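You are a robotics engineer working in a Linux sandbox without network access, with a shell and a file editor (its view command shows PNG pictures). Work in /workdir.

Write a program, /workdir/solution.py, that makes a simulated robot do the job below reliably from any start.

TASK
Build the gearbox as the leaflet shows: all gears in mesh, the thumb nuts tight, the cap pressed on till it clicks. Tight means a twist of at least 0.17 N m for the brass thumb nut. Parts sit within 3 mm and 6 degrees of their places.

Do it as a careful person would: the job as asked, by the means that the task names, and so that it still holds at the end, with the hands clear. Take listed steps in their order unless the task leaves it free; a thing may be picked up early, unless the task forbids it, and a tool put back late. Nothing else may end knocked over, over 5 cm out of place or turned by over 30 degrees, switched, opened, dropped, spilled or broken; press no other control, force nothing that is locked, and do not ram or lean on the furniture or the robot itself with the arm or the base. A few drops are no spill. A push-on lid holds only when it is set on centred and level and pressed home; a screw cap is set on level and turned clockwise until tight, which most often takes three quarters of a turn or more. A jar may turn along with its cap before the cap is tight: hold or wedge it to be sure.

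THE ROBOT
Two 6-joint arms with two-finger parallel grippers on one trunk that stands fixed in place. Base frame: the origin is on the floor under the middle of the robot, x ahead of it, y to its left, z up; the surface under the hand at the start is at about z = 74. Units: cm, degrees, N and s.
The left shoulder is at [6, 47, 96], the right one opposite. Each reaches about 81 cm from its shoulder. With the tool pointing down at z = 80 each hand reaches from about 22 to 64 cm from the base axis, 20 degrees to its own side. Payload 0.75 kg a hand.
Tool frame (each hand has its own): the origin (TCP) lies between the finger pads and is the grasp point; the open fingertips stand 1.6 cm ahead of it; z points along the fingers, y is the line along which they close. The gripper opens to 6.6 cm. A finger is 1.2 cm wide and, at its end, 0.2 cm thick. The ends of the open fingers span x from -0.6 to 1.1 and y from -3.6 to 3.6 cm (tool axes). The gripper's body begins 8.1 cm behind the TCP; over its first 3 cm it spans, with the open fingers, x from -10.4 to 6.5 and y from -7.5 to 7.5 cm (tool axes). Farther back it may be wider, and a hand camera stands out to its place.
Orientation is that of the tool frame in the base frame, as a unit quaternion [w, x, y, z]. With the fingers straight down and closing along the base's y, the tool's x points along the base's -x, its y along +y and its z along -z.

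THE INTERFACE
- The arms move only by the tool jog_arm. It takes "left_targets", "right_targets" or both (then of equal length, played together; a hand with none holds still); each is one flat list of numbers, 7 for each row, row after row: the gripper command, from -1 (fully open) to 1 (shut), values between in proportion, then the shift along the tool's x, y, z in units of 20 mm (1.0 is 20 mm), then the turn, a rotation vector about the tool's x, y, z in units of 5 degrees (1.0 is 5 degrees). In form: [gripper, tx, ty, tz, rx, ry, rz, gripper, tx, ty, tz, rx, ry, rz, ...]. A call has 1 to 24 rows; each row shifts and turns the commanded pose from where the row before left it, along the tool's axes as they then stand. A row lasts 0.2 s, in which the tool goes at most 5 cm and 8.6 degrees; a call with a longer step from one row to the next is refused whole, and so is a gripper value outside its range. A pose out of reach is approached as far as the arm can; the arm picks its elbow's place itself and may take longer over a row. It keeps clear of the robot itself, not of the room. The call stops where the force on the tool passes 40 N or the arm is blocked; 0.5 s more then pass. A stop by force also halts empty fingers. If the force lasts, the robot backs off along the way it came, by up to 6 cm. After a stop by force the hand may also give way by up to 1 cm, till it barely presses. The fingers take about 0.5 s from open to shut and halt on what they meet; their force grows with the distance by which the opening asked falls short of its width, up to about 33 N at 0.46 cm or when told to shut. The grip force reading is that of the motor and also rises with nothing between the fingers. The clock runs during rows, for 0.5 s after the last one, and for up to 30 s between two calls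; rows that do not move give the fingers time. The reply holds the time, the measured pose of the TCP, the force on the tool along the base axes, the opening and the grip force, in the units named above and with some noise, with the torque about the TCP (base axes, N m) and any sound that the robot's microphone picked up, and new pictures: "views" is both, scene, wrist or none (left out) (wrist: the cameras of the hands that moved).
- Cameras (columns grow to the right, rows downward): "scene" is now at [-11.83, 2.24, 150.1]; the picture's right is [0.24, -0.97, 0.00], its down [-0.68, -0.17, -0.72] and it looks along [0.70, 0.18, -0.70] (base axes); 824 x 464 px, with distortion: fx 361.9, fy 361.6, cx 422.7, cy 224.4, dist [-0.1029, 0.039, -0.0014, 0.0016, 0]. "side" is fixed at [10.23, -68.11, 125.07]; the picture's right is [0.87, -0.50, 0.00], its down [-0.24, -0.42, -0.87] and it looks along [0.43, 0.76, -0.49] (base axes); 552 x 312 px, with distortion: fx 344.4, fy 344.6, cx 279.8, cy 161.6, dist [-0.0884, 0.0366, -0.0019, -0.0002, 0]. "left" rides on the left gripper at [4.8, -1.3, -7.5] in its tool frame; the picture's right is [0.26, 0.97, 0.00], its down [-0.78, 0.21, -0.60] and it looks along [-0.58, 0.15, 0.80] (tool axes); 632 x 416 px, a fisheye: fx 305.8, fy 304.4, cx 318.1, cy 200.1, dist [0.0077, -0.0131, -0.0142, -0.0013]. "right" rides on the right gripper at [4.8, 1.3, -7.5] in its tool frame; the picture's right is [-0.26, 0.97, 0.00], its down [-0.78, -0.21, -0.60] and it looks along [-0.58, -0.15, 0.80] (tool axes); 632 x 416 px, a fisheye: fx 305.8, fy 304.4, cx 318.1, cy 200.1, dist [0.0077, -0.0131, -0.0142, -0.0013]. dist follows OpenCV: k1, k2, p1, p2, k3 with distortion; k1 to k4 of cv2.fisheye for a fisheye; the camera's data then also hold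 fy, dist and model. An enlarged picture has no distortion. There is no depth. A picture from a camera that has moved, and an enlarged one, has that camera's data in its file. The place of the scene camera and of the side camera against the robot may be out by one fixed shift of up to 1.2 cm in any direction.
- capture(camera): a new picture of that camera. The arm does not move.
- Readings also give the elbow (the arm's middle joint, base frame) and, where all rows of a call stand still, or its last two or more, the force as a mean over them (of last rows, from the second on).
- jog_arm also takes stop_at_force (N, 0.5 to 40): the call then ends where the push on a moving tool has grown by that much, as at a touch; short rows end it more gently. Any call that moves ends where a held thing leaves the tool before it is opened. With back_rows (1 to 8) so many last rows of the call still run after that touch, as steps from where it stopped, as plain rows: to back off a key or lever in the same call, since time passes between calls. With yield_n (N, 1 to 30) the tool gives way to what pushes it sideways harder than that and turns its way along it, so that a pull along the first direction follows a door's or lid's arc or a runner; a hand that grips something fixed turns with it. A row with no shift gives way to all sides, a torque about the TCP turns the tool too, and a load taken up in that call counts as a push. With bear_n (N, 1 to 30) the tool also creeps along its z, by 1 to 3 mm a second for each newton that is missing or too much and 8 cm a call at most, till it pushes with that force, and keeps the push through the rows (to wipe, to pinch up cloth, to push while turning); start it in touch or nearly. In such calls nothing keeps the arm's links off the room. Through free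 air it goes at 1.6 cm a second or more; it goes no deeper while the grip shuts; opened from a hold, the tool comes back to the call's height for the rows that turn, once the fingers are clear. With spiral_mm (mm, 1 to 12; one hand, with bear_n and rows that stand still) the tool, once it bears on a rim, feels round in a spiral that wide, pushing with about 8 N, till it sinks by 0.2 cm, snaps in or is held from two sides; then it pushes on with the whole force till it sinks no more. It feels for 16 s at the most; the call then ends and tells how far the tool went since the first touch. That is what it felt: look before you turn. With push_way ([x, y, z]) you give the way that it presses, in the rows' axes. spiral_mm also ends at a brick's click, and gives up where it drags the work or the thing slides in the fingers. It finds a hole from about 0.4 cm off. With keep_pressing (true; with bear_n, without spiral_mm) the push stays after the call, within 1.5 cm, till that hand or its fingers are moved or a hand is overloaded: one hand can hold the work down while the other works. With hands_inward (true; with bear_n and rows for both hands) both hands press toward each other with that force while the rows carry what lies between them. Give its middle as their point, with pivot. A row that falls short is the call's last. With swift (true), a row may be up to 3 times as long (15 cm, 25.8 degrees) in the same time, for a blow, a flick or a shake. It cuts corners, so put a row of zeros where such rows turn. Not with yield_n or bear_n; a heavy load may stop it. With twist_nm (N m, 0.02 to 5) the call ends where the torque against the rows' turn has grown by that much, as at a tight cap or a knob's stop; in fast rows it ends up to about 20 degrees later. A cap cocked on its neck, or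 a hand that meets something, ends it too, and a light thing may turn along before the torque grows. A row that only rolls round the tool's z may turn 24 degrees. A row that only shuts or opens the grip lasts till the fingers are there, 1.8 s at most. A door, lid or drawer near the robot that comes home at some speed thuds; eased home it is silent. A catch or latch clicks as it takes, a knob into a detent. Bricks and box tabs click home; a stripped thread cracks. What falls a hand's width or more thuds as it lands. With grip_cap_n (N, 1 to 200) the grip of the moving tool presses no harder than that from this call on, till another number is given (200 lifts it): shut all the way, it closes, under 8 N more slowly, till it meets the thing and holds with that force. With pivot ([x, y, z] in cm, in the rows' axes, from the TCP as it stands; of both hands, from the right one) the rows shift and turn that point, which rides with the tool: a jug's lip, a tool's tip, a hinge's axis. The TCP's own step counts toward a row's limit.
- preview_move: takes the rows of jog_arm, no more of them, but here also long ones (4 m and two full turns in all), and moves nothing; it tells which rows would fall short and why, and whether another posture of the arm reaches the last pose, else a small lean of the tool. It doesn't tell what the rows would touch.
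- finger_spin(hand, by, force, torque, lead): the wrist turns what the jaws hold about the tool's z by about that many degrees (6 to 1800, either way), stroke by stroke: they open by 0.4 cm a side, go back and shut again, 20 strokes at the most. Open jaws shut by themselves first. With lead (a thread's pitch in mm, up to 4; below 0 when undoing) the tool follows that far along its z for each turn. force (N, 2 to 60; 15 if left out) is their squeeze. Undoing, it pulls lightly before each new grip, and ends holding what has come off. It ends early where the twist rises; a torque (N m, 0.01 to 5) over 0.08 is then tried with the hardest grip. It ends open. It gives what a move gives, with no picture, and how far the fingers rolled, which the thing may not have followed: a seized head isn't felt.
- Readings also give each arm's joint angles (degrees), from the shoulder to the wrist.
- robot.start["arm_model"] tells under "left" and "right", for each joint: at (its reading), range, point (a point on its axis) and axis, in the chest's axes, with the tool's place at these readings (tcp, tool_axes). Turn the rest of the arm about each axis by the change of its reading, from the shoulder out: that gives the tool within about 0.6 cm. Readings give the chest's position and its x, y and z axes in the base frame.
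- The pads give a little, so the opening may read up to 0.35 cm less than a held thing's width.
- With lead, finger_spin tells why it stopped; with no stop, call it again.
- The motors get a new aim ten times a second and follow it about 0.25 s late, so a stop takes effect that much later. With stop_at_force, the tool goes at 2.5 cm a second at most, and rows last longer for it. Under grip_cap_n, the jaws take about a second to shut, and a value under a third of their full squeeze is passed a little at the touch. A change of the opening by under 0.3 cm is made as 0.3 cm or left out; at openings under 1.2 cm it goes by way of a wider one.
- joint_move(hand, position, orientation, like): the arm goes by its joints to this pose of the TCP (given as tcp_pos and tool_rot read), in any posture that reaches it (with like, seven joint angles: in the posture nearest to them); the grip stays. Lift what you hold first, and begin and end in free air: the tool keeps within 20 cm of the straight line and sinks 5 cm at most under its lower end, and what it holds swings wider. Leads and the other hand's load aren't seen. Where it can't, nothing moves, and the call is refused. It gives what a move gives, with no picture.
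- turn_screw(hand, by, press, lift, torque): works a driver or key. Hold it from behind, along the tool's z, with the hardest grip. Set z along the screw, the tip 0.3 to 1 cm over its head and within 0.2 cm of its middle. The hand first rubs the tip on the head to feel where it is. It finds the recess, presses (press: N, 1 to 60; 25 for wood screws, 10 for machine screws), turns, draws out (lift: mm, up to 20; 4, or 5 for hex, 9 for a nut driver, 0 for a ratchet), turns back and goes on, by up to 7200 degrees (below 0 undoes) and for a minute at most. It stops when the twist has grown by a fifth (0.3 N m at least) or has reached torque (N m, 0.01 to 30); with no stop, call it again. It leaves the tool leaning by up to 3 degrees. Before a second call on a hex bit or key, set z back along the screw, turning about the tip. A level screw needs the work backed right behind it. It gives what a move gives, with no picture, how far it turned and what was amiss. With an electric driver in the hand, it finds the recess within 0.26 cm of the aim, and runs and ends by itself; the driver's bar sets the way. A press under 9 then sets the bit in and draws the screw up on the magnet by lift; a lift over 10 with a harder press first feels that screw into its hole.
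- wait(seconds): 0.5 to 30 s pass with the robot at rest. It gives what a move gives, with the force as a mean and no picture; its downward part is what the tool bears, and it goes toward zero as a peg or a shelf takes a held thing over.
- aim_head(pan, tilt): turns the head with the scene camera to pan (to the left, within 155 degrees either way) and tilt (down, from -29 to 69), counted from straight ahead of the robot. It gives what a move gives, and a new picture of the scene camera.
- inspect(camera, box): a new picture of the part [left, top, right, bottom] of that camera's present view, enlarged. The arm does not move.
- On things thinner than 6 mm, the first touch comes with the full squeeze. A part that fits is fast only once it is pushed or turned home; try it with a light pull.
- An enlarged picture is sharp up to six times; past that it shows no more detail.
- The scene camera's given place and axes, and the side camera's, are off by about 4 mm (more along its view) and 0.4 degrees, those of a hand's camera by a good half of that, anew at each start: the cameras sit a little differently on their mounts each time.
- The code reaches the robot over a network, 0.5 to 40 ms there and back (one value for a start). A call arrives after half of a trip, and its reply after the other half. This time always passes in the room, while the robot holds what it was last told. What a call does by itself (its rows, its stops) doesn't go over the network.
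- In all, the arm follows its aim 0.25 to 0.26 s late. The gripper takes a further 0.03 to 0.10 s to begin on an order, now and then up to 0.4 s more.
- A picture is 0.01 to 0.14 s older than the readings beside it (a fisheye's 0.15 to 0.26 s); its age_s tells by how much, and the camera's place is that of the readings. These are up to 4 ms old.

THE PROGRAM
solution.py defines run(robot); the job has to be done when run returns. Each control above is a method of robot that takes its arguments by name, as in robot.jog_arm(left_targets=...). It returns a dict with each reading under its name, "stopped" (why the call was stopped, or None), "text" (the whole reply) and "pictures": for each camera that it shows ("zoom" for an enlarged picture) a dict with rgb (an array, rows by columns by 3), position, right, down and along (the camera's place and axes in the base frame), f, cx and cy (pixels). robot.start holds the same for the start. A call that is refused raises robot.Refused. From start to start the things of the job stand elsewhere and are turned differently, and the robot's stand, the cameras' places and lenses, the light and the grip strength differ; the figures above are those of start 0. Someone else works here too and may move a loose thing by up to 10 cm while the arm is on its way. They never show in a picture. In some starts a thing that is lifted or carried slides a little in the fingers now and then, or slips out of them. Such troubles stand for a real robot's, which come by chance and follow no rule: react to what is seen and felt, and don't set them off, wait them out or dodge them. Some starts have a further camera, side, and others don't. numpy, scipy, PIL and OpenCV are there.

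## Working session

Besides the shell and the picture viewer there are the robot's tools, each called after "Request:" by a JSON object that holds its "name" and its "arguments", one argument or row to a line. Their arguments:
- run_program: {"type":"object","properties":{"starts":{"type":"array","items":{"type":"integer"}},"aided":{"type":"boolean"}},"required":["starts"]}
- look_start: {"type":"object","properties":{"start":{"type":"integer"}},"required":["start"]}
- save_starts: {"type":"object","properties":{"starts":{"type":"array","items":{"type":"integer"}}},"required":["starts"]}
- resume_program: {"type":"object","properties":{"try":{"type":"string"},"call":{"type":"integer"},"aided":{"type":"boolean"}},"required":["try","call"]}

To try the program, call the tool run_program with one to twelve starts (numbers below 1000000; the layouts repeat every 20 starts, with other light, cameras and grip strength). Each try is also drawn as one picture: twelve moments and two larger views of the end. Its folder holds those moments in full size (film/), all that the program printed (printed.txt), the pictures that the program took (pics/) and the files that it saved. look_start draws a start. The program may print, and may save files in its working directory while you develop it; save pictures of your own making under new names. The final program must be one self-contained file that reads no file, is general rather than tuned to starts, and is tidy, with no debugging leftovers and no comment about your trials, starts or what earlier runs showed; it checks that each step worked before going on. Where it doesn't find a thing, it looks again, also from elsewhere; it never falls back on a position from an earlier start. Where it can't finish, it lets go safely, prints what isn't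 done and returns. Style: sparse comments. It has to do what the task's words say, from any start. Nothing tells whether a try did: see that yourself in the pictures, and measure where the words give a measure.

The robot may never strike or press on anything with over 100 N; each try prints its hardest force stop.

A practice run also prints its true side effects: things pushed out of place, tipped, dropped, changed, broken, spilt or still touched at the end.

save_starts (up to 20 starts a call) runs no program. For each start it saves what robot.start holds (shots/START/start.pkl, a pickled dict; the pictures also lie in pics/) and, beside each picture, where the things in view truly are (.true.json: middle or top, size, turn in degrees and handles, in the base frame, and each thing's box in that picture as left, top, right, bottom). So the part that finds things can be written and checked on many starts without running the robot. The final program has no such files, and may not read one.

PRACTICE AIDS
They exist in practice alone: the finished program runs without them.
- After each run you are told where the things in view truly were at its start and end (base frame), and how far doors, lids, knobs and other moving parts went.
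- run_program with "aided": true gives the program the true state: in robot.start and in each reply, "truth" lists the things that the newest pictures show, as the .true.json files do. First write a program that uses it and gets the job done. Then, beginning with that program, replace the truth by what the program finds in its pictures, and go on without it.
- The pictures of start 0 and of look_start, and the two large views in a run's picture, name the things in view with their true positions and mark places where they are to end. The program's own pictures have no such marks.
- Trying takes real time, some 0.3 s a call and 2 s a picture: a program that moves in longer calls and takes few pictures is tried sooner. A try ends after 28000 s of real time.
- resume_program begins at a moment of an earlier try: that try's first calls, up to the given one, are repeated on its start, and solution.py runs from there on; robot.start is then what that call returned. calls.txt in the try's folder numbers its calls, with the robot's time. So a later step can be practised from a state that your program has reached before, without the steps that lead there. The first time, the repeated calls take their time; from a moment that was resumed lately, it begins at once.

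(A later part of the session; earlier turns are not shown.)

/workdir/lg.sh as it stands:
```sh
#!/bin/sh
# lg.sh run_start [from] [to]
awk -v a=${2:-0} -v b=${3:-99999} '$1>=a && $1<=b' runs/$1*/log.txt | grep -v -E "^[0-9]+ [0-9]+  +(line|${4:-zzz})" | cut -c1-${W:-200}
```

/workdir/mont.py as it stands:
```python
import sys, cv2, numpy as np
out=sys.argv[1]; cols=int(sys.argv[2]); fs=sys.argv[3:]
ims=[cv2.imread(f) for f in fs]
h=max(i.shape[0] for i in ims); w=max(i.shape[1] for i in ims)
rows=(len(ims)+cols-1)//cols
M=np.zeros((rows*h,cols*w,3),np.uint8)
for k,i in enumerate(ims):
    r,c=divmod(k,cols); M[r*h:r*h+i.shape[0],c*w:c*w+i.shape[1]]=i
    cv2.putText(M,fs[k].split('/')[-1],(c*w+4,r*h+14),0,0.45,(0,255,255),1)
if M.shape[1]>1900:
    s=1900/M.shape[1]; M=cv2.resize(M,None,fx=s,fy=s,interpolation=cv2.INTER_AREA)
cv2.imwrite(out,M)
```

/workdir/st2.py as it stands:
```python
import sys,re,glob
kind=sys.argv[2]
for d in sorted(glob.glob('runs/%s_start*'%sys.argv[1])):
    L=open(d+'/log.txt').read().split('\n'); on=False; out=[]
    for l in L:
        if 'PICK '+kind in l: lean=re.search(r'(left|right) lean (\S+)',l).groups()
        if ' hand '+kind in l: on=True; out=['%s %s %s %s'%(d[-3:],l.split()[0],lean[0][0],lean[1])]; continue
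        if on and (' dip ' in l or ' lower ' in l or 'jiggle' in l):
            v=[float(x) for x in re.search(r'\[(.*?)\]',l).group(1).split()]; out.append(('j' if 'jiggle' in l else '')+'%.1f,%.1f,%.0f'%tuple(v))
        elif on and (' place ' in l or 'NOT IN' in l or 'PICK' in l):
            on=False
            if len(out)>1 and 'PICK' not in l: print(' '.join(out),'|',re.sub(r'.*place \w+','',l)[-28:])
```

```bash
cd /workdir && python3 st2.py 040 planet | cut -c1-260; python3 st2.py 040 nut | cut -c1-200
```

```text
139 574 r 7.0 -1.0,0.3,-2 -0.2,-0.3,3 -0.2,0.0,1 -0.2,0.1,1 -0.2,0.1,1 0.1,0.0,0 |  [ 3.12 -1.81  1.35] 0.99
139 604 l 7.0 -0.3,0.2,-3 -0.2,0.2,4 -0.4,0.2,1 -0.3,0.1,1 0.1,0.0,0 |  [-3.14 -1.81  1.39] 0.76
139 639 l 20.0 0.6,0.3,-2 0.1,0.1,4 0.3,-0.0,3 0.8,-0.5,3 0.6,-0.3,1 |  [0.01 3.6  1.47] 0.89
140 424 l 7.0 0.6,-1.4,2 j1.5,-2.2,2 j-0.6,-2.3,2 j0.4,-3.4,2 j-0.7,-4.0,1 j-0.1,-3.6,2 | 442 456  NOT IN
140 446 l 7.0 0.3,-0.0,2 j0.8,-0.3,2 j-1.1,2.1,-8 -0.9,1.7,-0 |  [ 3.11 -1.81  1.36] 0.54
140 478 l 7.0 0.3,-0.6,1 j1.0,-0.3,0 j-0.1,-0.0,-3 0.2,-0.8,3 0.9,-1.6,0 |  [0.01 3.59 1.4 ] 0.28
140 513 l 0.0 0.8,-1.1,-3 0.9,-0.9,6 0.9,-0.6,4 0.8,-0.6,1 0.7,-0.7,0 |  [-3.09 -1.79  1.36] 0.51
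141 440 r 7.0 0.1,0.9,2 j-0.5,1.3,2 j1.2,1.3,1 j-0.3,1.7,1 j2.8,1.3,0 j0.7,1.0,1 1.1,1.5,10 1.0,1.5,9 1.2,1.5,9 | 458 479  NOT IN
141 462 r 7.0 0.2,0.4,2 j0.0,-0.2,-0 j0.8,-0.5,-1 j0.5,-0.8,-1 j1.4,-1.1,-1 j0.6,-1.1,-2 0.6,0.7,6 0.1,-0.8,1 0.2,-0.5,1 |  [-3.11 -1.79  1.38] 0.62
141 502 r 0.0 0.7,1.1,2 j1.6,1.0,2 j-0.2,2.0,2 j2.9,0.8,2 j0.3,0.2,-3 0.5,-0.1,2 0.6,0.0,1 |  [ 3.11 -1.79  1.43] 1.23
141 540 r 7.0 0.7,1.0,1 j-0.1,0.7,-3 0.1,-0.1,2 -0.0,-0.2,1 |  [0.02 3.6  1.36] 0.59
142 482 l 7.0 -0.3,-0.1,-2 -0.7,0.3,3 -0.2,-0.4,1 |  [-3.09 -1.79  1.46] 0.95
142 514 l 14.0 1.5,-1.2,2 j1.6,-0.8,1 j1.4,0.6,-1 j1.4,-0.0,-1 j1.5,0.2,-2 j1.7,-0.1,-2 2.4,-1.1,8 2.8,-1.6,7 | 529 537  NOT IN
142 533 l 14.0 0.1,-0.2,2 j0.8,-0.4,2 j-0.1,-0.0,2 j1.2,-1.2,2 j-0.3,0.0,-2 -1.1,1.2,1 -0.5,0.3,0 |  [ 3.14 -1.81  1.42] 0.25
142 573 l 20.0 1.3,-0.9,2 j2.1,-0.1,2 j2.2,-1.1,2 j3.1,0.5,2 j3.9,-1.8,3 j3.0,-1.0,2 | 589 589  NOT IN
142 593 l 20.0 0.8,-1.2,2 j1.5,-0.9,1 j0.3,-1.8,0 j-0.7,-2.5,-1 j0.0,-1.9,-1 j-0.5,-2.1,-1 0.4,-3.4,7 | 608 604  NOT IN
142 612 l 20.0 0.2,-1.0,2 j0.8,-0.1,2 j0.2,-1.1,2 j0.8,-0.2,2 j0.5,-2.1,2 j0.4,-1.4,2 0.2,-2.6,9 -0.5,-2.6,9 -0.4,-2.6,9 -0.4,-2.7,8 | 632 622  NOT IN
142 677 l 20.0 0.3,-1.3,2 j1.1,-1.0,2 j0.4,-1.7,2 j2.0,0.3,1 j0.5,-1.8,2 j0.7,-0.8,1 0.8,-0.9,10 0.5,-1.7,9 -0.0,-2.0,8 -0.1,-2.0,8 | 697 687  NOT IN
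142 701 l 20.0 1.3,-0.2,2 j1.6,-0.1,2 j2.3,-1.8,2 j1.7,-1.8,1 j1.4,-2.9,2 j1.0,-1.6,1 1.2,-2.1,10 1.2,-2.0,10 1.1,-2.0,10 | 718 703  NOT IN
142 722 l 20.0 -1.1,0.9,-2 -0.6,0.5,2 -0.3,0.2,1 |  [-0.01  3.58  1.4 ] 1.36
143 447 l 0.0 1.0,1.3,-2 0.1,-0.2,4 -0.1,0.0,3 -0.1,-0.0,3 -0.1,0.1,3 0.3,-0.2,0 |  [-3.1  -1.79  1.35] 1.24
143 478 l 14.0 -0.2,0.6,-2 -0.1,0.4,3 0.2,0.3,2 0.8,-0.3,1 1.1,-0.1,1 |  [-0.01  3.61  1.48] 0.43
143 509 l 14.0 1.4,-1.7,1 j0.0,0.6,-7 0.3,0.4,1 0.7,-0.6,1 0.9,-0.7,0 |  [ 3.13 -1.81  1.38] 0.76
144 499 l 0.0 0.6,0.1,-2 -0.2,0.4,3 -0.1,0.2,3 -0.1,0.3,3 0.1,-0.1,1 |  [-3.13 -1.78  1.47] 1.51
144 535 r 7.0 -0.4,-0.3,-2 -0.3,0.2,2 0.3,1.0,1 0.5,1.0,0 |  [ 3.12 -1.81  1.35] 1.0
144 568 l 14.0 1.0,-1.4,2 j2.0,-1.4,2 j1.9,-3.0,2 j2.5,-1.4,2 j2.4,-4.5,2 j1.8,-2.1,2 | 583 606  NOT IN
144 587 l 14.0 -0.1,0.5,-2 0.2,-0.1,2 0.1,-0.3,1 |  [0.01 3.6  1.44] 0.55
145 389 l 0.0 -0.4,0.2,-4 -0.2,-0.3,3 -0.2,-0.5,1 |  [-3.12 -1.8   1.39] 0.46
145 422 l 14.0 -0.4,0.7,-4 -0.4,1.1,1 -0.1,0.7,-0 |  [-0.02  3.62  1.35] 0.36
145 451 l 20.0 0.3,-0.4,1 j0.7,1.0,-2 j0.4,0.3,-2 2.0,-1.6,7 1.7,-1.4,5 0.9,-1.2,3 1.3,-1.1,0 |  [ 3.12 -1.81  1.36] 0.34
153 469 l 7.0 1.2,-1.9,2 j1.1,-1.4,1 j1.0,-1.4,1 j1.2,-1.3,1 j0.5,-1.5,1 j0.8,-1.4,1 1.4,-2.4,8 | 486 509  NOT IN
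153 490 l 7.0 -1.6,0.2,-2 -0.3,-0.5,2 -0.2,-0.3,0 |  [-3.15 -1.78  1.35] 0.99
153 527 l 14.0 -0.8,1.0,-6 -0.8,0.2,-0 |  [0.02 3.58 1.4 ] 0.68
153 561 l 20.0 1.7,-2.6,2 j2.7,-3.2,3 j1.9,-3.4,2 j3.2,-2.9,3 j2.1,-2.6,1 j1.8,-1.7,-1 2.1,-2.2,8 | 578 595  NOT IN
153 582 l 20.0 1.7,-1.2,2 j2.4,-2.0,3 j1.0,-2.6,2 j3.4,-2.2,2 j1.1,-2.8,1 j2.7,-2.5,1 | 598 610  NOT IN
153 602 l 20.0 1.6,-1.7,2 j2.4,-2.1,2 j-0.7,0.5,-6 -0.4,-0.1,0 |  [ 3.11 -1.81  1.38] 0.48
155 515 l 0.0 0.7,0.1,-3 0.7,-0.1,6 0.6,-0.1,6 0.0,0.3,1 0.1,0.1,0 |  [-3.1  -1.79  1.35] 1.32
155 565 l 14.0 0.1,1.0,-3 1.2,-1.3,2 1.6,-1.8,0 |  [-0.02  3.61  1.35] 0.38
155 591 r 0.0 -0.4,-0.1,-3 -0.1,0.4,2 -0.1,0.5,1 0.1,0.4,1 0.2,0.5,1 |  [ 3.09 -1.8   1.42] 1.04
156 477 r 7.0 1.3,3.7,-1 j1.4,3.8,-1 j1.4,3.5,-1 j1.5,3.4,-1 j1.3,3.4,-1 j1.5,3.2,-1 | 493 512  NOT IN
156 497 r 7.0 -0.3,-0.3,-2 -0.0,0.2,3 0.5,0.5,1 |  [ 3.1  -1.79  1.36] 0.92
156 534 l 7.0 -0.6,0.6,-2 -0.5,-0.1,1 -0.3,-0.3,1 -0.1,-0.4,0 |  [-3.1  -1.8   1.37] 1.21
156 570 l 20.0 -0.4,-0.8,-0 j-0.5,-0.7,-2 j-0.9,-0.6,-2 j0.6,0.1,-2 0.1,0.1,1 0.4,-0.3,1 |  [0.01 3.58 1.53] 1.07
157 478 l 0.0 0.7,-1.2,2 j0.1,-1.8,1 j2.5,-1.7,1 j-0.2,-2.7,1 j4.2,-1.4,0 j2.4,-2.5,0 | 496 508  NOT IN
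157 500 l 0.0 0.4,-0.7,2 j-0.1,-0.8,2 j1.9,-0.2,2 j0.5,0.8,-1 j0.1,0.2,-2 -0.0,0.6,1 0.1,0.4,1 0.2,0.5,1 |  [-3.11 -1.79  1.37] 1.22
157 534 l 14.0 0.9,-2.7,3 j1.4,-3.4,2 j0.3,-3.2,2 j1.9,-3.9,2 j0.5,-3.1,2 j1.5,-3.5,2 | 553 558  NOT IN
157 557 l 14.0 0.8,-1.3,2 j0.6,-1.4,2 j0.2,-0.5,2 j1.1,-1.9,3 j0.4,-2.0,2 j0.6,-1.4,2 1.0,-1.9,8 1.8,-2.5,8 | 578 578  NOT IN
157 582 l 14.0 0.1,0.7,-4 -0.3,1.3,0 |  [ 3.11 -1.8   1.39] 0.22
157 613 r 7.0 0.0,0.1,0 j-0.7,-0.5,-4 -0.3,-0.3,1 -0.3,-0.2,1 0.0,-0.1,-0 |  [-0.    3.61  1.42] 0.75
158 547 l 7.0 -0.5,0.5,-6 -0.1,0.1,1 |  [-0.    3.6   1.47] 1.53
158 570 l 7.0 -0.1,-0.5,-2 -0.2,0.2,2 0.0,-0.2,1 0.2,-0.4,1 |  [-3.11 -1.82  1.48] 0.79
158 606 l 14.0 -1.0,-0.5,-2 -0.1,-0.4,1 -0.3,-0.5,-0 |  [ 3.1  -1.81  1.36] 0.21
139 820 r 7.0 -0.7,0.3,-3 -0.2,-0.2,1 -0.1,-0.1,1 -0.1,-0.2,1 -0.0,-0.2,1 0.1,-0.0,1 |  [3.65 2.09 5.38] 0.25
139 926 r 20.0 1.1,-0.1,-3 1.1,1.1,2 1.0,0.8,0 |  [ 0.01 -4.2   5.37] 0.01
139 1055 r 30.0 0.9,-0.0,-2 1.6,1.2,4 1.0,0.2,-0 |  [-3.63  2.11  5.31] 0.25
140 620 l 0.0 -0.2,0.3,-3 -0.2,0.5,1 |  [-0.   -4.21  5.35] 0.37
140 745 r 7.0 -1.0,-0.6,-1 -1.2,-0.7,0 |  [3.63 2.08 5.31] 1.02
140 846 r 20.0 -1.0,0.8,-1 0.1,1.8,4 0.4,1.2,1 |  [-3.62  2.1   5.33] 0.22
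141 643 r 0.0 -0.4,-0.5,-0 0.5,1.0,4 0.2,0.7,1 0.3,0.7,1 0.4,0.8,1 0.4,0.7,1 0.5,0.7,-1 |  [-0.05 -4.22  5.38] 0.59
141 765 r 0.0 0.5,0.3,-1 0.4,0.0,4 0.5,0.1,4 0.5,0.2,4 0.1,0.0,1 |  [3.62 2.09 5.25] 0.32
141 866 r 14.0 0.1,-2.2,-1 0.7,-1.4,4 0.1,-1.2,1 0.4,-1.4,1 0.6,-1.3,1 0.6,-1.4,1 |  [-3.62  2.12  5.29] 0.3
142 842 r 14.0 -0.3,-0.4,-2 -0.5,-0.5,1 |  [-0.01 -4.21  5.36] 0.24
142 975 r 14.0 -0.5,-0.5,-4 -0.0,-0.2,1 |  [3.63 2.09 5.34] 0.17
142 1085 r 25.0 -0.8,-0.5,-2 0.3,0.1,3 0.8,0.2,1 |  [-3.64  2.1   5.31] 0.38
143 611 r 14.0 0.3,-0.5,-2 -0.2,-0.8,1 |  [-0.02 -4.2   5.38] 0.62
143 736 r 14.0 -0.0,-0.6,-2 0.3,-0.6,1 0.9,-0.5,1 |  [3.63 2.09 5.34] 0.25
143 858 r 25.0 -0.6,-0.2,-2 -0.8,-0.7,1 |  [-3.63  2.1   5.33] 0.19
144 696 r 14.0 -0.7,-0.1,-2 -0.1,-0.7,1 |  [3.64 2.12 5.33] 0.22
144 799 r 30.0 -0.4,-1.0,-3 -0.1,-1.5,1 |  [ 0.02 -4.18  5.34] 0.37
144 923 r 25.0 -0.6,-0.8,-4 0.3,-0.4,1 |  [-3.63  2.1   5.29] 0.29
145 567 l 7.0 0.5,0.2,-1 1.0,-0.7,1 1.4,-0.5,0 |  [-3.64  2.13  5.3 ] 0.84
145 684 l 14.0 0.8,0.2,1 0.8,1.1,4 0.9,1.2,1 1.0,1.1,1 1.0,1.1,1 |  [-0.05 -4.18  5.35] 2.94
153 712 r 7.0 0.0,-1.1,-1 0.7,0.5,1 |  [ 0.   -4.2   5.31] 0.29
153 837 r 14.0 0.4,0.2,-0 0.5,-0.1,3 0.9,-0.1,1 1.0,-0.1,1 1.1,-0.1,1 1.1,-0.1,1 1.2,-0.1,1 |  [3.64 2.08 5.36] 0.46
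153 955 r 20.0 0.1,-0.5,-0 -0.5,-0.8,2 -0.5,-0.8,1 |  [-3.63  2.09  5.29] 0.49
155 744 r 0.0 0.4,-1.0,-2 0.4,-1.1,0 |  [-0.05 -4.2   5.35] 0.42
155 872 r 0.0 0.0,-0.4,-2 0.1,-0.3,1 |  [3.63 2.1  5.34] 0.64
155 987 r 14.0 2.6,-2.2,-0 2.6,-2.2,6 3.2,-1.1,6 3.7,-1.1,5 3.8,-1.6,4 3.7,-2.1,2 3.8,-2.1,2 |  [-3.64  2.1   4.7 ] 0.0
156 720 r 20.0 -0.0,0.5,-1 0.8,0.7,4 1.1,1.0,3 0.3,0.3,0 |  [ 0.01 -4.21  5.32] 0.3
156 837 r 14.0 0.1,-0.8,-2 0.1,-0.4,2 0.5,-0.1,1 |  [3.65 2.08 5.3 ] 0.44
156 938 r 30.0 0.5,-0.6,-1 1.6,0.4,5 -0.5,-1.9,0 |  [-3.64  2.1   5.24] 0.28
157 736 r 0.0 -0.2,-0.3,0 -0.2,-0.3,4 0.2,0.4,4 -0.4,-0.7,1 |  [3.64 2.1  5.35] 0.24
157 842 r 0.0 -0.2,-1.2,-3 -0.7,-1.2,1 -0.7,-1.1,1 |  [ 0.03 -4.18  5.36] 0.32
157 985 r 14.0 -0.6,-0.2,-1 -0.3,-0.5,1 -0.2,-0.5,1 |  [-3.62  2.11  5.33] 0.19
```

```bash
cd /workdir && ./lg.sh 040_start158 655 800 "jiggle|measure" | cut -c1-170 | head -90; ls runs/040_start158/s | awk -F_ '$1>660 && $1<800' | grep jpg | tr '\n' ' '
```

```text
661 672  dip [ 0.51 -0.4   5.37]
666 676  NOT IN
670 678  hand sun 0.6 1.75 [ -0.95  -0.04  -0.49   0.57 -16.    -1.59]
672 680  base 0.59 [ 0.04  0.   -0.11]
672 680 SETBACK the sun has turned in the fingers
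675 685  travel left [28.3   8.37 80.66] level 86.7
678 688  hand sun 0.63 1.75 [-0.   -0.   -0.01  0.04 -0.02  0.01]
679 690    lower 0.0 [-0.54 -2.09 16.4 ] [0.8, -3.1, 4.2]
680 690    lower 0.0 [-0.83 -1.03 11.32] [1.5, -2.7, 4.1]
681 691    lower 0.0 [-0.78 -0.5   5.85] [0.1, -1.1, 3.4]
682 692    lower 0.0 [ 0.46 -1.88  1.44] [-1.8, 1.4, 7.7]
683 693    lower 0.0 [ 0.91 -2.57  1.07] [5.1, -8.5, 11.0]
684 694    lower 3.0 [ 1.08 -2.74  1.03] [5.0, -9.5, 14.7]
685 695    lower 6.0 [ 1.27 -3.14  0.86] [7.1, -13.0, 14.9]
688 698  travel left [ 20.  40. 105.] level 84.6
697 704  find_base 0.71 0.71 [-0.18 -0.04  0.    0.01 -0.    0.09] [-0.18 -0.04  0.    0.01 -0.    0.16]
697 704 survey [('cover', [53.0, -20.1]), ('sun', [27.9, 8.9]), ('crank', [43.2, 15.1]), ('cap', [35.0, 14.0]), ('nut', [39.7, -18.7]), ('nut', [49.3, -9.7]), ('nut', [37
697 704 plan sun 0.3
697 704 PICK sun [27.93  8.92 74.19] cost 0.3 left lean 14.0 stretch 38.74 51.89
697 704  travel left [27.88  9.   83.81] level 83.8
700 714  spot sun 0.72 [ 0.14 -0.09  0.01 -0.13 -0.04  0.02]
709 721  dip [1.39 0.23 0.05]
710 722  gap 1.75 [ 1.13 -0.07 -0.67]
711 723  travel left [41.08  2.13 83.85] level 86.8
714 726  hand sun 0.66 1.75 [-0.   -0.04  0.    0.56 -0.22 -0.24]
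716 727  base 0.67 [-0.02  0.   -0.01]
727 736  dip [-0.25 -2.13  6.11]
732 740  NOT IN
736 742  hand sun 0.65 1.75 [ -1.07   0.04  -0.5   -0.91 -16.88  -5.85]
738 744  base 0.64 [ 0.01 -0.01  0.03]
746 752  dip [ 1.4  -0.71  5.87]
750 756    lower 0.0 [-0.01  1.08  4.88] [-17.9, 21.9, 8.2]
751 756    lower 3.0 [-0.06  0.93  4.95] [-11.7, 14.0, 8.2]
752 757    lower 6.0 [-0.03  0.75  4.83] [-11.7, 15.1, 12.0]
752 757  NOT IN
756 760  hand sun 0.51 1.75 [ -0.68   0.02  -0.58  -0.25 -14.03  -1.05]
758 762  base 0.62 [ 0.13 -0.11 -0.13]
758 762 SETBACK the sun has turned in the fingers
761 767  travel left [38.43 20.55 80.04] level 80.0
764 770  hand sun 0.7 1.75 [ 0.01  0.   -0.03 -0.94 -0.    2.66]
767 773  travel left [ 20.  40. 105.] level 84.4
776 778  find_base 0.67 0.68 [-0.28  0.06  0.    0.    0.    0.2 ] [-0.28  0.06  0.    0.    0.    0.2 ]
776 778 survey [('cover', [53.0, -20.2]), ('crank', [43.8, 15.0]), ('cap', [35.0, 14.0]), ('nut', [39.7, -18.7]), ('nut', [49.3, -9.7]), ('nut', [37.5, -24.1])]
783 785  find_base 0.68 0.68 [-0.28  0.06  0.    0.    0.    0.2 ] [-0.28  0.06  0.    0.    0.    0.2 ]
783 785 survey [('cover', [53.0, -20.2]), ('crank', [43.8, 15.0]), ('cap', [35.0, 14.0]), ('nut', [39.7, -18.7]), ('nut', [49.3, -9.7]), ('nut', [37.5, -24.1])]
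790 791  find_base 0.67 0.67 [-0.47  0.07 -0.    0.    0.02  0.3 ] [-0.47  0.07 -0.    0.    0.02  0.29]
790 791 survey [('cover', [52.8, -20.1]), ('crank', [43.5, 15.0]), ('cap', [34.8, 14.0]), ('nut', [49.1, -9.7]), ('nut', [39.5, -18.7]), ('nut', [37.4, -24.0])]
797 798  find_base 0.66 0.66 [-0.09  0.2   0.01  0.   -0.03  0.21] [-0.09  0.2   0.01  0.   -0.03  0.21]
797 798 survey [('cover', [53.3, -20.1]), ('crank', [44.0, 15.2]), ('cap', [35.2, 14.2]), ('nut', [39.9, -18.6]), ('nut', [49.5, -9.6]), ('nut', [37.7, -24.0])]
797 798 SETBACK no sun is to be seen
0670_hand.jpg 0672_base.jpg 0672_mplanet.jpg 0678_hand.jpg 0700_spot.jpg 0714_hand.jpg 0716_base.jpg 0716_mplanet.jpg 0736_hand.jpg 0738_base.jpg 0738_mplanet.jpg 0756_hand.jpg 0758_base.jpg 0758_mplanet.jpg 0764_hand.jpg 
```

```bash
cd /workdir && grep -n -E "SETBACK|STOPPED|SHORT|PICK crank|plan crank|RELAY|DRAG" runs/040_start142/log.txt | cut -c1-200 | head -60; ls runs/040_start142 runs/040_start142/film | head -60
```

```text
9:48 53 RELAY crank [27.95  5.26] 1.59
10:48 53 PICK crank [37.73 -0.6  74.2 ] cost 0.35 left lean 14.0 stretch 52.31 42.35
21:62 76   STOPPED jog_arm stopped in row 7 (left hand): the held thing left the tool; the commanded pose is now the measured one
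22:62 76 SETBACK stopped in row 7 (left hand): the held thing left the tool; the commanded pose is now the measured one
27:75 86 RELAY planet [30. 22.] 1.15
48:106 118 DRAG 0.94 left lean 20.0 width 1.29 [-9.11 -2.91  0.  ]
62:134 150 DRAG 0.59 right lean 14.0 width 1.29 [-2.36 -0.5   0.  ]
502:638 626 SETBACK the planet has turned in the fingers
726:938 995   STOPPED jog_arm stopped in row 4 (left hand): the torque grew by the amount asked; the commanded pose is now the measured one
793:1048 1170   STOPPED jog_arm stopped in row 3 (right hand): the torque grew by the amount asked; the commanded pose is now the measured one
859:1154 1348   STOPPED jog_arm stopped in row 5 (left hand): the torque grew by the amount asked; the commanded pose is now the measured one
871:1181 1376 plan crank 4.59
872:1181 1376 RELAY crank [27.95  9.26] 5.11
873:1181 1376 PICK crank [31.09  3.88 74.12] cost 4.53 left lean 14.0 stretch 45.72 39.5
883:1195 1389 SETBACK the fingers do not get down
890:1212 1412 plan crank 4.65
891:1212 1412 RELAY crank [27.96  9.26] 5.17
892:1212 1412 PICK crank [31.09  3.88 74.13] cost 4.59 left lean 14.0 stretch 45.73 39.52
905:1229 1426 SETBACK the fingers do not get down
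912:1246 1449 plan crank 4.7
913:1246 1449 RELAY crank [27.96  9.26] 5.22
914:1246 1449 PICK crank [31.09  3.89 74.13] cost 4.64 left lean 14.0 stretch 45.74 39.53
927:1263 1464 SETBACK the fingers do not get down
934:1280 1487 plan crank 4.7
935:1280 1487 RELAY crank [27.95  9.26] 4.98
936:1280 1487 PICK crank [31.08  3.88 74.13] cost 4.4 left lean 7.0 stretch 47.94 41.71
954:1302 1505 SETBACK the fingers do not get down
961:1319 1529 plan crank 5.38
962:1319 1529 RELAY crank [27.95  9.26] 5.52
963:1319 1529 PICK crank [31.09  3.88 74.13] cost 4.91 left lean 7.0 stretch 47.94 41.71
968:1328 1538 SETBACK the fingers do not get down
975:1345 1562 plan crank 5.39
976:1345 1562 RELAY crank [27.94  9.26] 5.52
977:1345 1562 PICK crank [31.09  3.88 74.13] cost 4.92 left lean 7.0 stretch 47.94 41.71
982:1354 1571 SETBACK the fingers do not get down
989:1371 1595 plan crank 5.09
990:1371 1595 RELAY crank [27.94  9.26] 5.22
991:1371 1595 PICK crank [31.09  3.88 74.12] cost 4.62 left lean 7.0 stretch 47.94 41.71
1003:1387 1609 SETBACK the fingers do not get down
1010:1404 1633 plan crank 5.41
1011:1404 1633 RELAY crank [27.94  9.26] 5.54
1012:1404 1633 PICK crank [31.09  3.88 74.12] cost 4.92 left lean 7.0 stretch 47.94 41.71
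1023:1419 1646 SETBACK the fingers do not get down
runs/040_start142:
calls.txt
cp_0156_base.pkl
cp_0211_bearing.pkl
cp_0272_bearing.pkl
cp_0364_bearing.pkl
cp_0435_bearing.pkl
cp_0472_ring.pkl
cp_0499_planet.pkl
cp_0555_planet.pkl
cp_0737_planet.pkl
cp_0787_sun.pkl
cp_0832_cover.pkl
cp_0959_nut.pkl
cp_1068_nut.pkl
cp_1176_nut.pkl
film
film.png
log.txt
pics
printed.txt
s
solution.py

runs/040_start142/film:
00_0s.png
01_52s.png
02_127s.png
03_199s.png
04_301s.png
05_564s.png
06_682s.png
07_946s.png
08_1165s.png
09_1398s.png
10_1618s.png
11_1655s.png
```

```bash
cd /workdir && for s in 139 145 157; do echo == $s; grep -E "SETBACK|STOPPED|SHORT|STEADY|twist| place nut" runs/040_start$s/log.txt | grep -v "torque against" | cut -c1-230; done
```

```text
== 139
123 136 SETBACK the planet is not where it was
712 727 SETBACK the sun has turned in the fingers
839 862  place nut [3.65 2.09 5.38] 0.25
839 862 STEADY 4.85 right (17, 160) [39.45  6.25 76.94] 38.0 [59.17 36.98 46.22]
891 980   STOPPED jog_arm stopped in row 8 (right hand): the torque grew by the amount asked; the commanded pose is now the measured one
903 990  twist 0.06 [0.   0.15 0.2  0.24 0.31] 2.25 32.4 [41.15 -3.4  81.26] [-0.1, 0.8, 9.6]
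911 1000  place nut [3.64 2.1  4.81] 0.42
942 1030  place nut [ 0.01 -4.2   5.37] 0.01
942 1030 STEADY 4.17 left (-160, -65) [43.69 -3.54 76.77] 46.0 [56.94 55.97 10.53]
1018 1190   STOPPED jog_arm stopped in row 7 (left hand): the torque grew by the amount asked; the commanded pose is now the measured one
1031 1200  twist 0.03 [0.   0.18 0.19 0.19 0.25 0.28] 2.25 33.1 [36.48  1.87 81.19] [7.0, 5.3, 11.6]
1039 1211  place nut [ 0.   -4.2   4.76] 0.28
1070 1248  place nut [-3.63  2.11  5.31] 0.25
1070 1248 STEADY 6.08 left (-160, 7) [34.49 -0.76 76.58] 46.0 [59.7  54.   25.68]
1128 1381   STOPPED jog_arm stopped in row 11 (left hand): the torque grew by the amount asked; the commanded pose is now the measured one
1138 1389  twist 0.03 [0.   0.21 0.29] 2.23 33.2 [43.52  3.52 81.72] [4.4, 6.6, 10.7]
1147 1403  place nut [-3.64  2.1   4.86] 0.51
1147 1403 SETBACK the nut is not tight
1162 1425  place nut [-3.63  2.11  4.76] 0.57
1164 1427  place nut [-3.63  2.11  4.77] 0.52
1164 1427 STEADY 5.87 left (-160, 7) [34.63 -0.58 76.57] 46.0 [59.5  54.14 25.26]
1181 1455   SHORT ["right hand out of reach, approached as far as the arm can: row 17 (row 17: the arm would meet the robot's body; short by 0.4 cm and 0.0 degrees)"]
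1181 1455 SETBACK the arm fell short
1201 1487  place nut [-3.63  2.11  4.76] 0.2
1203 1491  place nut [-3.63  2.11  4.75] 0.25
1203 1491 STEADY 5.8 left (-160, 7) [34.64 -0.55 76.56] 46.0 [59.49 54.15 25.22]
1218 1522   SHORT ["right hand out of reach, approached as far as the arm can: row 1 (row 1: the arm would meet the robot's body; short by 1.3 cm and 0.0 degrees)"]
1218 1522 SETBACK the arm fell short
1238 1554  place nut [-3.63  2.11  4.77] 0.51
1240 1556  place nut [-3.63  2.11  4.78] 0.42
1240 1556 STEADY 5.74 left (-160, 7) [34.63 -0.56 76.54] 46.0 [59.51 54.13 25.27]
1253 1584   SHORT ["right hand out of reach, approached as far as the arm can: row 1 (row 1: the arm would meet the robot's body; short by 1.0 cm and 0.0 degrees)"]
1253 1584 SETBACK the arm fell short
1273 1615  place nut [-3.63  2.11  4.77] 0.34
1275 1618  place nut [-3.63  2.11  4.77] 0.49
1275 1618 STEADY 6.05 left (-160, 7) [34.73 -0.6  76.55] 46.0 [59.49 54.15 25.22]
1301 1656   STOPPED jog_arm stopped in row 3 (left hand): the torque grew by the amount asked; the commanded pose is now the measured one
1313 1666  twist 0.03 [0.   0.06 0.16 0.25 0.28] 2.23 32.9 [43.87  3.17 81.72] [-1.2, -5.2, 9.4]
1321 1676  place nut [-3.63  2.1   4.86] 0.69
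1321 1676 SETBACK the nut is not tight
1336 1699  place nut [-3.64  2.12  4.78] 0.33
1338 1702  place nut [-3.63  2.12  4.76] 0.25
1338 1702 STEADY 6.48 left (-160, 7) [34.89 -0.69 76.55] 46.0 [59.48 54.16 25.2 ]
1368 1744   STOPPED jog_arm stopped in row 3 (left hand): the torque grew by the amount asked; the commanded pose is now the measured one
1381 1755  twist 0.03 [0.   0.1  0.06 0.17 0.2  0.32] 2.23 33.2 [43.97  3.24 80.45] [-0.2, -0.6, 8.6]
1389 1765  place nut [-3.67  2.07  4.8 ] 2.68
== 145
581 597  place nut [-3.64  2.13  5.3 ] 0.84
581 597 STEADY 3.97 left (-160, -17) [40.35 -6.16 76.43] 46.0 [60.65 53.37 27.64]
644 729   STOPPED jog_arm stopped in row 9 (left hand): the torque grew by the amount asked; the commanded pose is now the measured one
662 743  twist 0.02 [0.   0.11 0.14 0.08 0.12 0.2  0.18 0.21 0.23 0.2  0.09] 2.26 22.9 [40.01  3.54 81.27] [2.8, 4.4, 6.3]
670 753  place nut [-3.66  2.13  4.84] 0.4
705 790  place nut [-0.05 -4.18  5.35] 2.94
705 790 STEADY 4.83 right (65, 160) [42.87  3.76 76.65] 46.0 [57.66 55.36  9.03]
778 948   STOPPED jog_arm stopped in row 9 (right hand): the torque grew by the amount asked; the commanded pose is now the measured one
793 960  twist 0.02 [0.   0.03 0.09 0.18 0.11 0.22 0.26 0.27] 2.26 23.2 [34.88 -0.72 81.28] [-4.7, 0.6, 18.0]
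801 971  place nut [-0.05 -4.2   4.87] 1.56
801 971 SETBACK the nut is not tight
816 993  place nut [-0.04 -4.21  4.75] 0.65
818 995  place nut [-0.05 -4.21  4.76] 0.54
818 995 STEADY 5.59 right (41, 160) [43.6   3.7  76.73] 54.0 [66.5  59.28 88.21]
848 1043   STOPPED jog_arm stopped in row 3 (right hand): the torque grew by the amount asked; the commanded pose is now the measured one
858 1052  twist 0.01 [0.   0.27 0.32] 2.26 23.1 [34.73 -0.61 80.83] [2.9, -2.1, 12.1]
866 1062  place nut [-0.05 -4.21  4.9 ] 1.44
866 1062 SETBACK the nut is not tight
881 1085  place nut [-0.03 -4.21  4.81] 2.99
883 1089  place nut [-0.05 -4.18  4.81] 1.75
883 1089 STEADY 5.55 right (41, 160) [43.45  3.7  76.7 ] 54.0 [66.6  59.22 88.45]
913 1140   STOPPED jog_arm stopped in row 3 (right hand): the torque grew by the amount asked; the commanded pose is now the measured one
926 1151  twist 0.03 [0.   0.18 0.24 0.22 0.17 0.02] 2.24 22.6 [34.21 -0.51 80.6 ] [-3.3, 2.3, 10.5]
934 1162  place nut [-0.05 -4.2   4.92] 1.71
934 1162 SETBACK the nut is not tight
949 1183  place nut [-0.03 -4.2   4.84] 2.6
951 1187  place nut [-0.04 -4.21  4.84] 1.81
951 1187 STEADY 5.48 right (41, 160) [43.19  3.64 76.67] 54.0 [66.72 59.15 88.73]
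975 1232   STOPPED jog_arm stopped in row 3 (right hand): the torque grew by the amount asked; the commanded pose is now the measured one
993 1247  twist 0.03 [0.   0.15 0.16 0.25 0.17 0.03 0.17 0.14 0.16 0.18 0.08] 2.13 23.1 [34.   -0.25 80.72] [-0.6, -1.6, 9.3]
1001 1258  place nut [-0.05 -4.19  4.92] 1.8
1001 1258 SETBACK the nut is not tight
1016 1279  place nut [-0.04 -4.2   4.85] 3.13
1018 1283  place nut [-0.04 -4.22  4.82] 1.86
1018 1283 STEADY 5.46 right (41, 160) [43.14  3.64 76.62] 54.0 [66.78 59.12 88.85]
1042 1329   STOPPED jog_arm stopped in row 3 (right hand): the torque grew by the amount asked; the commanded pose is now the measured one
1055 1340  twist 0.03 [0.   0.13 0.22 0.17 0.21 0.  ] 2.26 22.7 [34.05 -0.59 80.74] [-4.8, 2.5, 7.3]
1063 1350  place nut [-0.05 -4.2   4.93] 1.65
1063 1350 SETBACK the nut is not tight
1078 1372  place nut [-0.03 -4.21  4.92] 1.57
1080 1374  place nut [-0.05 -4.2   4.85] 0.98
1080 1374 STEADY 5.44 right (41, 160) [42.99  3.63 76.59] 54.0 [66.87 59.06 89.06]
1103 1418   STOPPED jog_arm stopped in row 3 (right hand): the torque grew by the amount asked; the commanded pose is now the measured one
1120 1432   STOPPED jog_arm stopped in row 1 (right hand): the held thing left the tool; the commanded pose is now the measured one
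1120 1432 SETBACK stopped in row 1 (right hand): the held thing left the tool; the commanded pose is now the measured one
1139 1461  place nut [-0.06 -4.2   4.88] 1.31
1141 1464  place nut [-0.05 -4.2   4.91] 1.47
1141 1464 STEADY 4.0 right (65, 160) [42.54  4.09 76.39] 46.0 [58.26 54.88  7.85]
1166 1511   STOPPED jog_arm stopped in row 2 (right hand): the torque grew by the amount asked; the commanded pose is now the measured one
1182 1524  twist 0.01 [ 0.   -0.    0.12  0.1   0.16  0.2   0.23  0.26  0.15] 2.26 22.8 [34.65 -1.58 80.3 ] [-3.6, 4.3, 7.7]
1190 1535  place nut [-0.07 -4.2   4.87] 1.33
1190 1535 SETBACK the nut is not tight
1205 1557  place nut [-0.05 -4.2   4.93] 1.67
1207 1560  place nut [-0.04 -4.21  5.02] 1.84
1207 1560 STEADY 3.91 right (65, 160) [42.2   3.9  76.38] 46.0 [58.33 54.83  7.7 ]
1232 1606   STOPPED jog_arm stopped in row 3 (right hand): the torque grew by the amount asked; the commanded pose is now the measured one
1245 1617  twist -0.0 [0.   0.17 0.23 0.17 0.19 0.01] 2.05 22.6 [34.34 -1.55 80.51] [-2.2, 2.1, 6.2]
1253 1628  place nut [-0.08 -4.21  4.9 ] 1.81
1253 1628 SETBACK the nut is not tight
== 157
749 754  place nut [3.64 2.1  5.35] 0.24
749 754 STEADY 4.17 right (17, 160) [33.62  4.62 76.79] 38.0 [75.63 23.82 42.69]
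809 878   STOPPED jog_arm stopped in row 7 (right hand): the torque grew by the amount asked; the commanded pose is now the measured one
819 887  twist 0.0 [0.   0.28 0.32] 2.24 24.5 [35.64 -4.81 81.16] [-0.8, -1.1, 7.5]
827 897  place nut [3.64 2.12 4.77] 0.36
859 927  place nut [ 0.03 -4.18  5.36] 0.32
859 927 STEADY 3.87 left (-160, -65) [38.28 -5.04 76.73] 46.0 [51.52 66.7   0.91]
933 1085   STOPPED jog_arm stopped in row 8 (left hand): the torque grew by the amount asked; the commanded pose is now the measured one
946 1097  twist 0.03 [0.   0.15 0.18 0.21 0.23 0.28] 2.24 24.8 [30.63  0.07 81.38] [2.9, 4.7, 12.7]
954 1107  place nut [ 0.01 -4.19  4.78] 0.14
958 1118 SETBACK the nut is not where it was
999 1162  place nut [-3.62  2.11  5.33] 0.19
999 1162 STEADY 6.6 left (-160, -65) [39.01 -4.66 76.93] 54.0 [69.27 57.9  95.17]
1027 1217 SETBACK the fingers lost the nut
1046 1246  place nut [-3.63  2.11  5.33] 0.39
1048 1249  place nut [-3.63  2.11  5.34] 0.36
1048 1249 STEADY 6.79 left (-160, -65) [39.14 -4.69 76.9 ] 54.0 [69.25 57.9  95.1 ]
1121 1401   STOPPED jog_arm stopped in row 5 (left hand): the torque grew by the amount asked; the commanded pose is now the measured one
1135 1413  twist 0.0 [0.   0.02 0.12 0.22 0.24 0.24 0.3 ] 2.24 25.1 [37.9   2.19 81.19] [-1.3, -0.1, 7.5]
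1143 1424  place nut [-3.63  2.1   4.78] 0.43
```

```bash
cd /workdir && ./lg.sh 040_start157 954 1030 | cut -c1-190; python3 mont.py v/a.png 2 runs/040_start142/film/10_1618s.png runs/040_start142/s/$(ls runs/040_start142/s | grep spot.jpg | tail -1)
```

```text
954 1107  base 0.57 [ 0.26  0.06 -1.16]
954 1107  measure nut 0.59 [ 0.01 -0.01  0.08  0.13  0.03  0.  ]
954 1107   TRUE brass thumb nut [36.0, -4.9, 79.5] 92.0 tilt 0 [78.7, 80.3]
954 1107  place nut [ 0.01 -4.19  4.78] 0.14
954 1107 plan nut 0.41
954 1107 PICK nut [ 55.44 -22.85  74.09] cost 0.41 right lean 14.0 stretch 50.21 53.8
954 1107  travel left [ 20.  40. 105.] level 85.7
955 1113  travel right [ 55.36 -22.9   80.56] level 80.6
958 1118  spot nut 0.02 [-0.23 -1.19  0.01  0.    0.   -0.  ]
958 1118 SETBACK the nut is not where it was
961 1121  travel right [ 20. -40. 105.] level 86.2
970 1127  find_base 0.54 0.54 [-0.06  0.08 -0.   -0.01 -0.02  0.11] [-0.06  0.08 -0.   -0.01 -0.02  0.1 ]
970 1127 survey [('crank', [42.4, -29.1]), ('cap', [46.4, -22.3]), ('nut', [48.6, -26.5])]
970 1127 plan nut 0.47
970 1127 PICK nut [ 48.62 -26.53  74.14] cost 0.47 right lean 14.0 stretch 42.47 53.8
970 1127  travel right [ 48.54 -26.58  80.62] level 80.6
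973 1138  spot nut 0.57 [-0.01 -0.02 -0.05 -0.05  0.03 -0.  ]
980 1143  dip [ 0.05 -0.82 -0.11]
981 1144  gap 2.3 [-0.04 -1.42 -0.59]
982 1146  travel right [37.62  1.99 84.31] level 84.8
985 1150  hand nut 0.67 2.3 [-0.    0.01  0.01  0.13 -0.13 -0.03]
987 1151  base 0.58 [-0.04  0.11  0.09]
992 1156  dip [-0.59 -0.18 -0.97]
993 1157    lower 0.0 [-0.34 -0.5   0.86] [-5.5, -9.8, 2.7]
994 1158    lower 0.0 [-0.25 -0.46  0.73] [-10.1, -18.5, 4.2]
999 1162  base 0.58 [-0.01 -0.02 -0.01]
999 1162  measure nut 0.71 [-0.   -0.02  0.63  0.08  0.17  0.  ]
999 1162   TRUE brass thumb nut [36.0, -4.9, 79.5] 92.0 tilt 0 [78.7, 80.3]
999 1162   TRUE brass thumb nut [37.8, 2.1, 80.1] -179.0 tilt 0 [79.3, 80.9]
999 1162  place nut [-3.62  2.11  5.33] 0.19
999 1162 STEADY 6.6 left (-160, -65) [39.01 -4.66 76.93] 54.0 [69.27 57.9  95.17]
999 1162  travel right [ 20. -40. 105.] level 86.5
1000 1181  travel left [37.69  2.11 85.81] level 85.8
1003 1186  base 0.55 [ 0.02 -0.06  0.  ]
1012 1195  dip [ 1.73  0.99 -0.42]
1013 1196  gap 2.28 [ 0.98  0.64 -1.3 ]
1015 1200  travel right [ 40.42 -10.41  83.58] level 83.6
1022 1211  dip [0.86 1.26 0.82]
1023 1212    lower 0.0 [0.78 1.76 6.74] [2.6, 1.6, 6.3]
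1024 1213    lower 3.0 [-0.1   1.98  6.6 ] [5.7, 3.1, 7.9]
1025 1214    lower 6.0 [-0.59  1.31  6.62] [-5.8, -3.1, 12.4]
1026 1215    lower 9.0 [-0.61  1.33  6.49] [-7.1, -3.9, 15.6]
1027 1217 SETBACK the fingers lost the nut
1029 1220  travel right [ 20. -40. 105.] level 83.2
```

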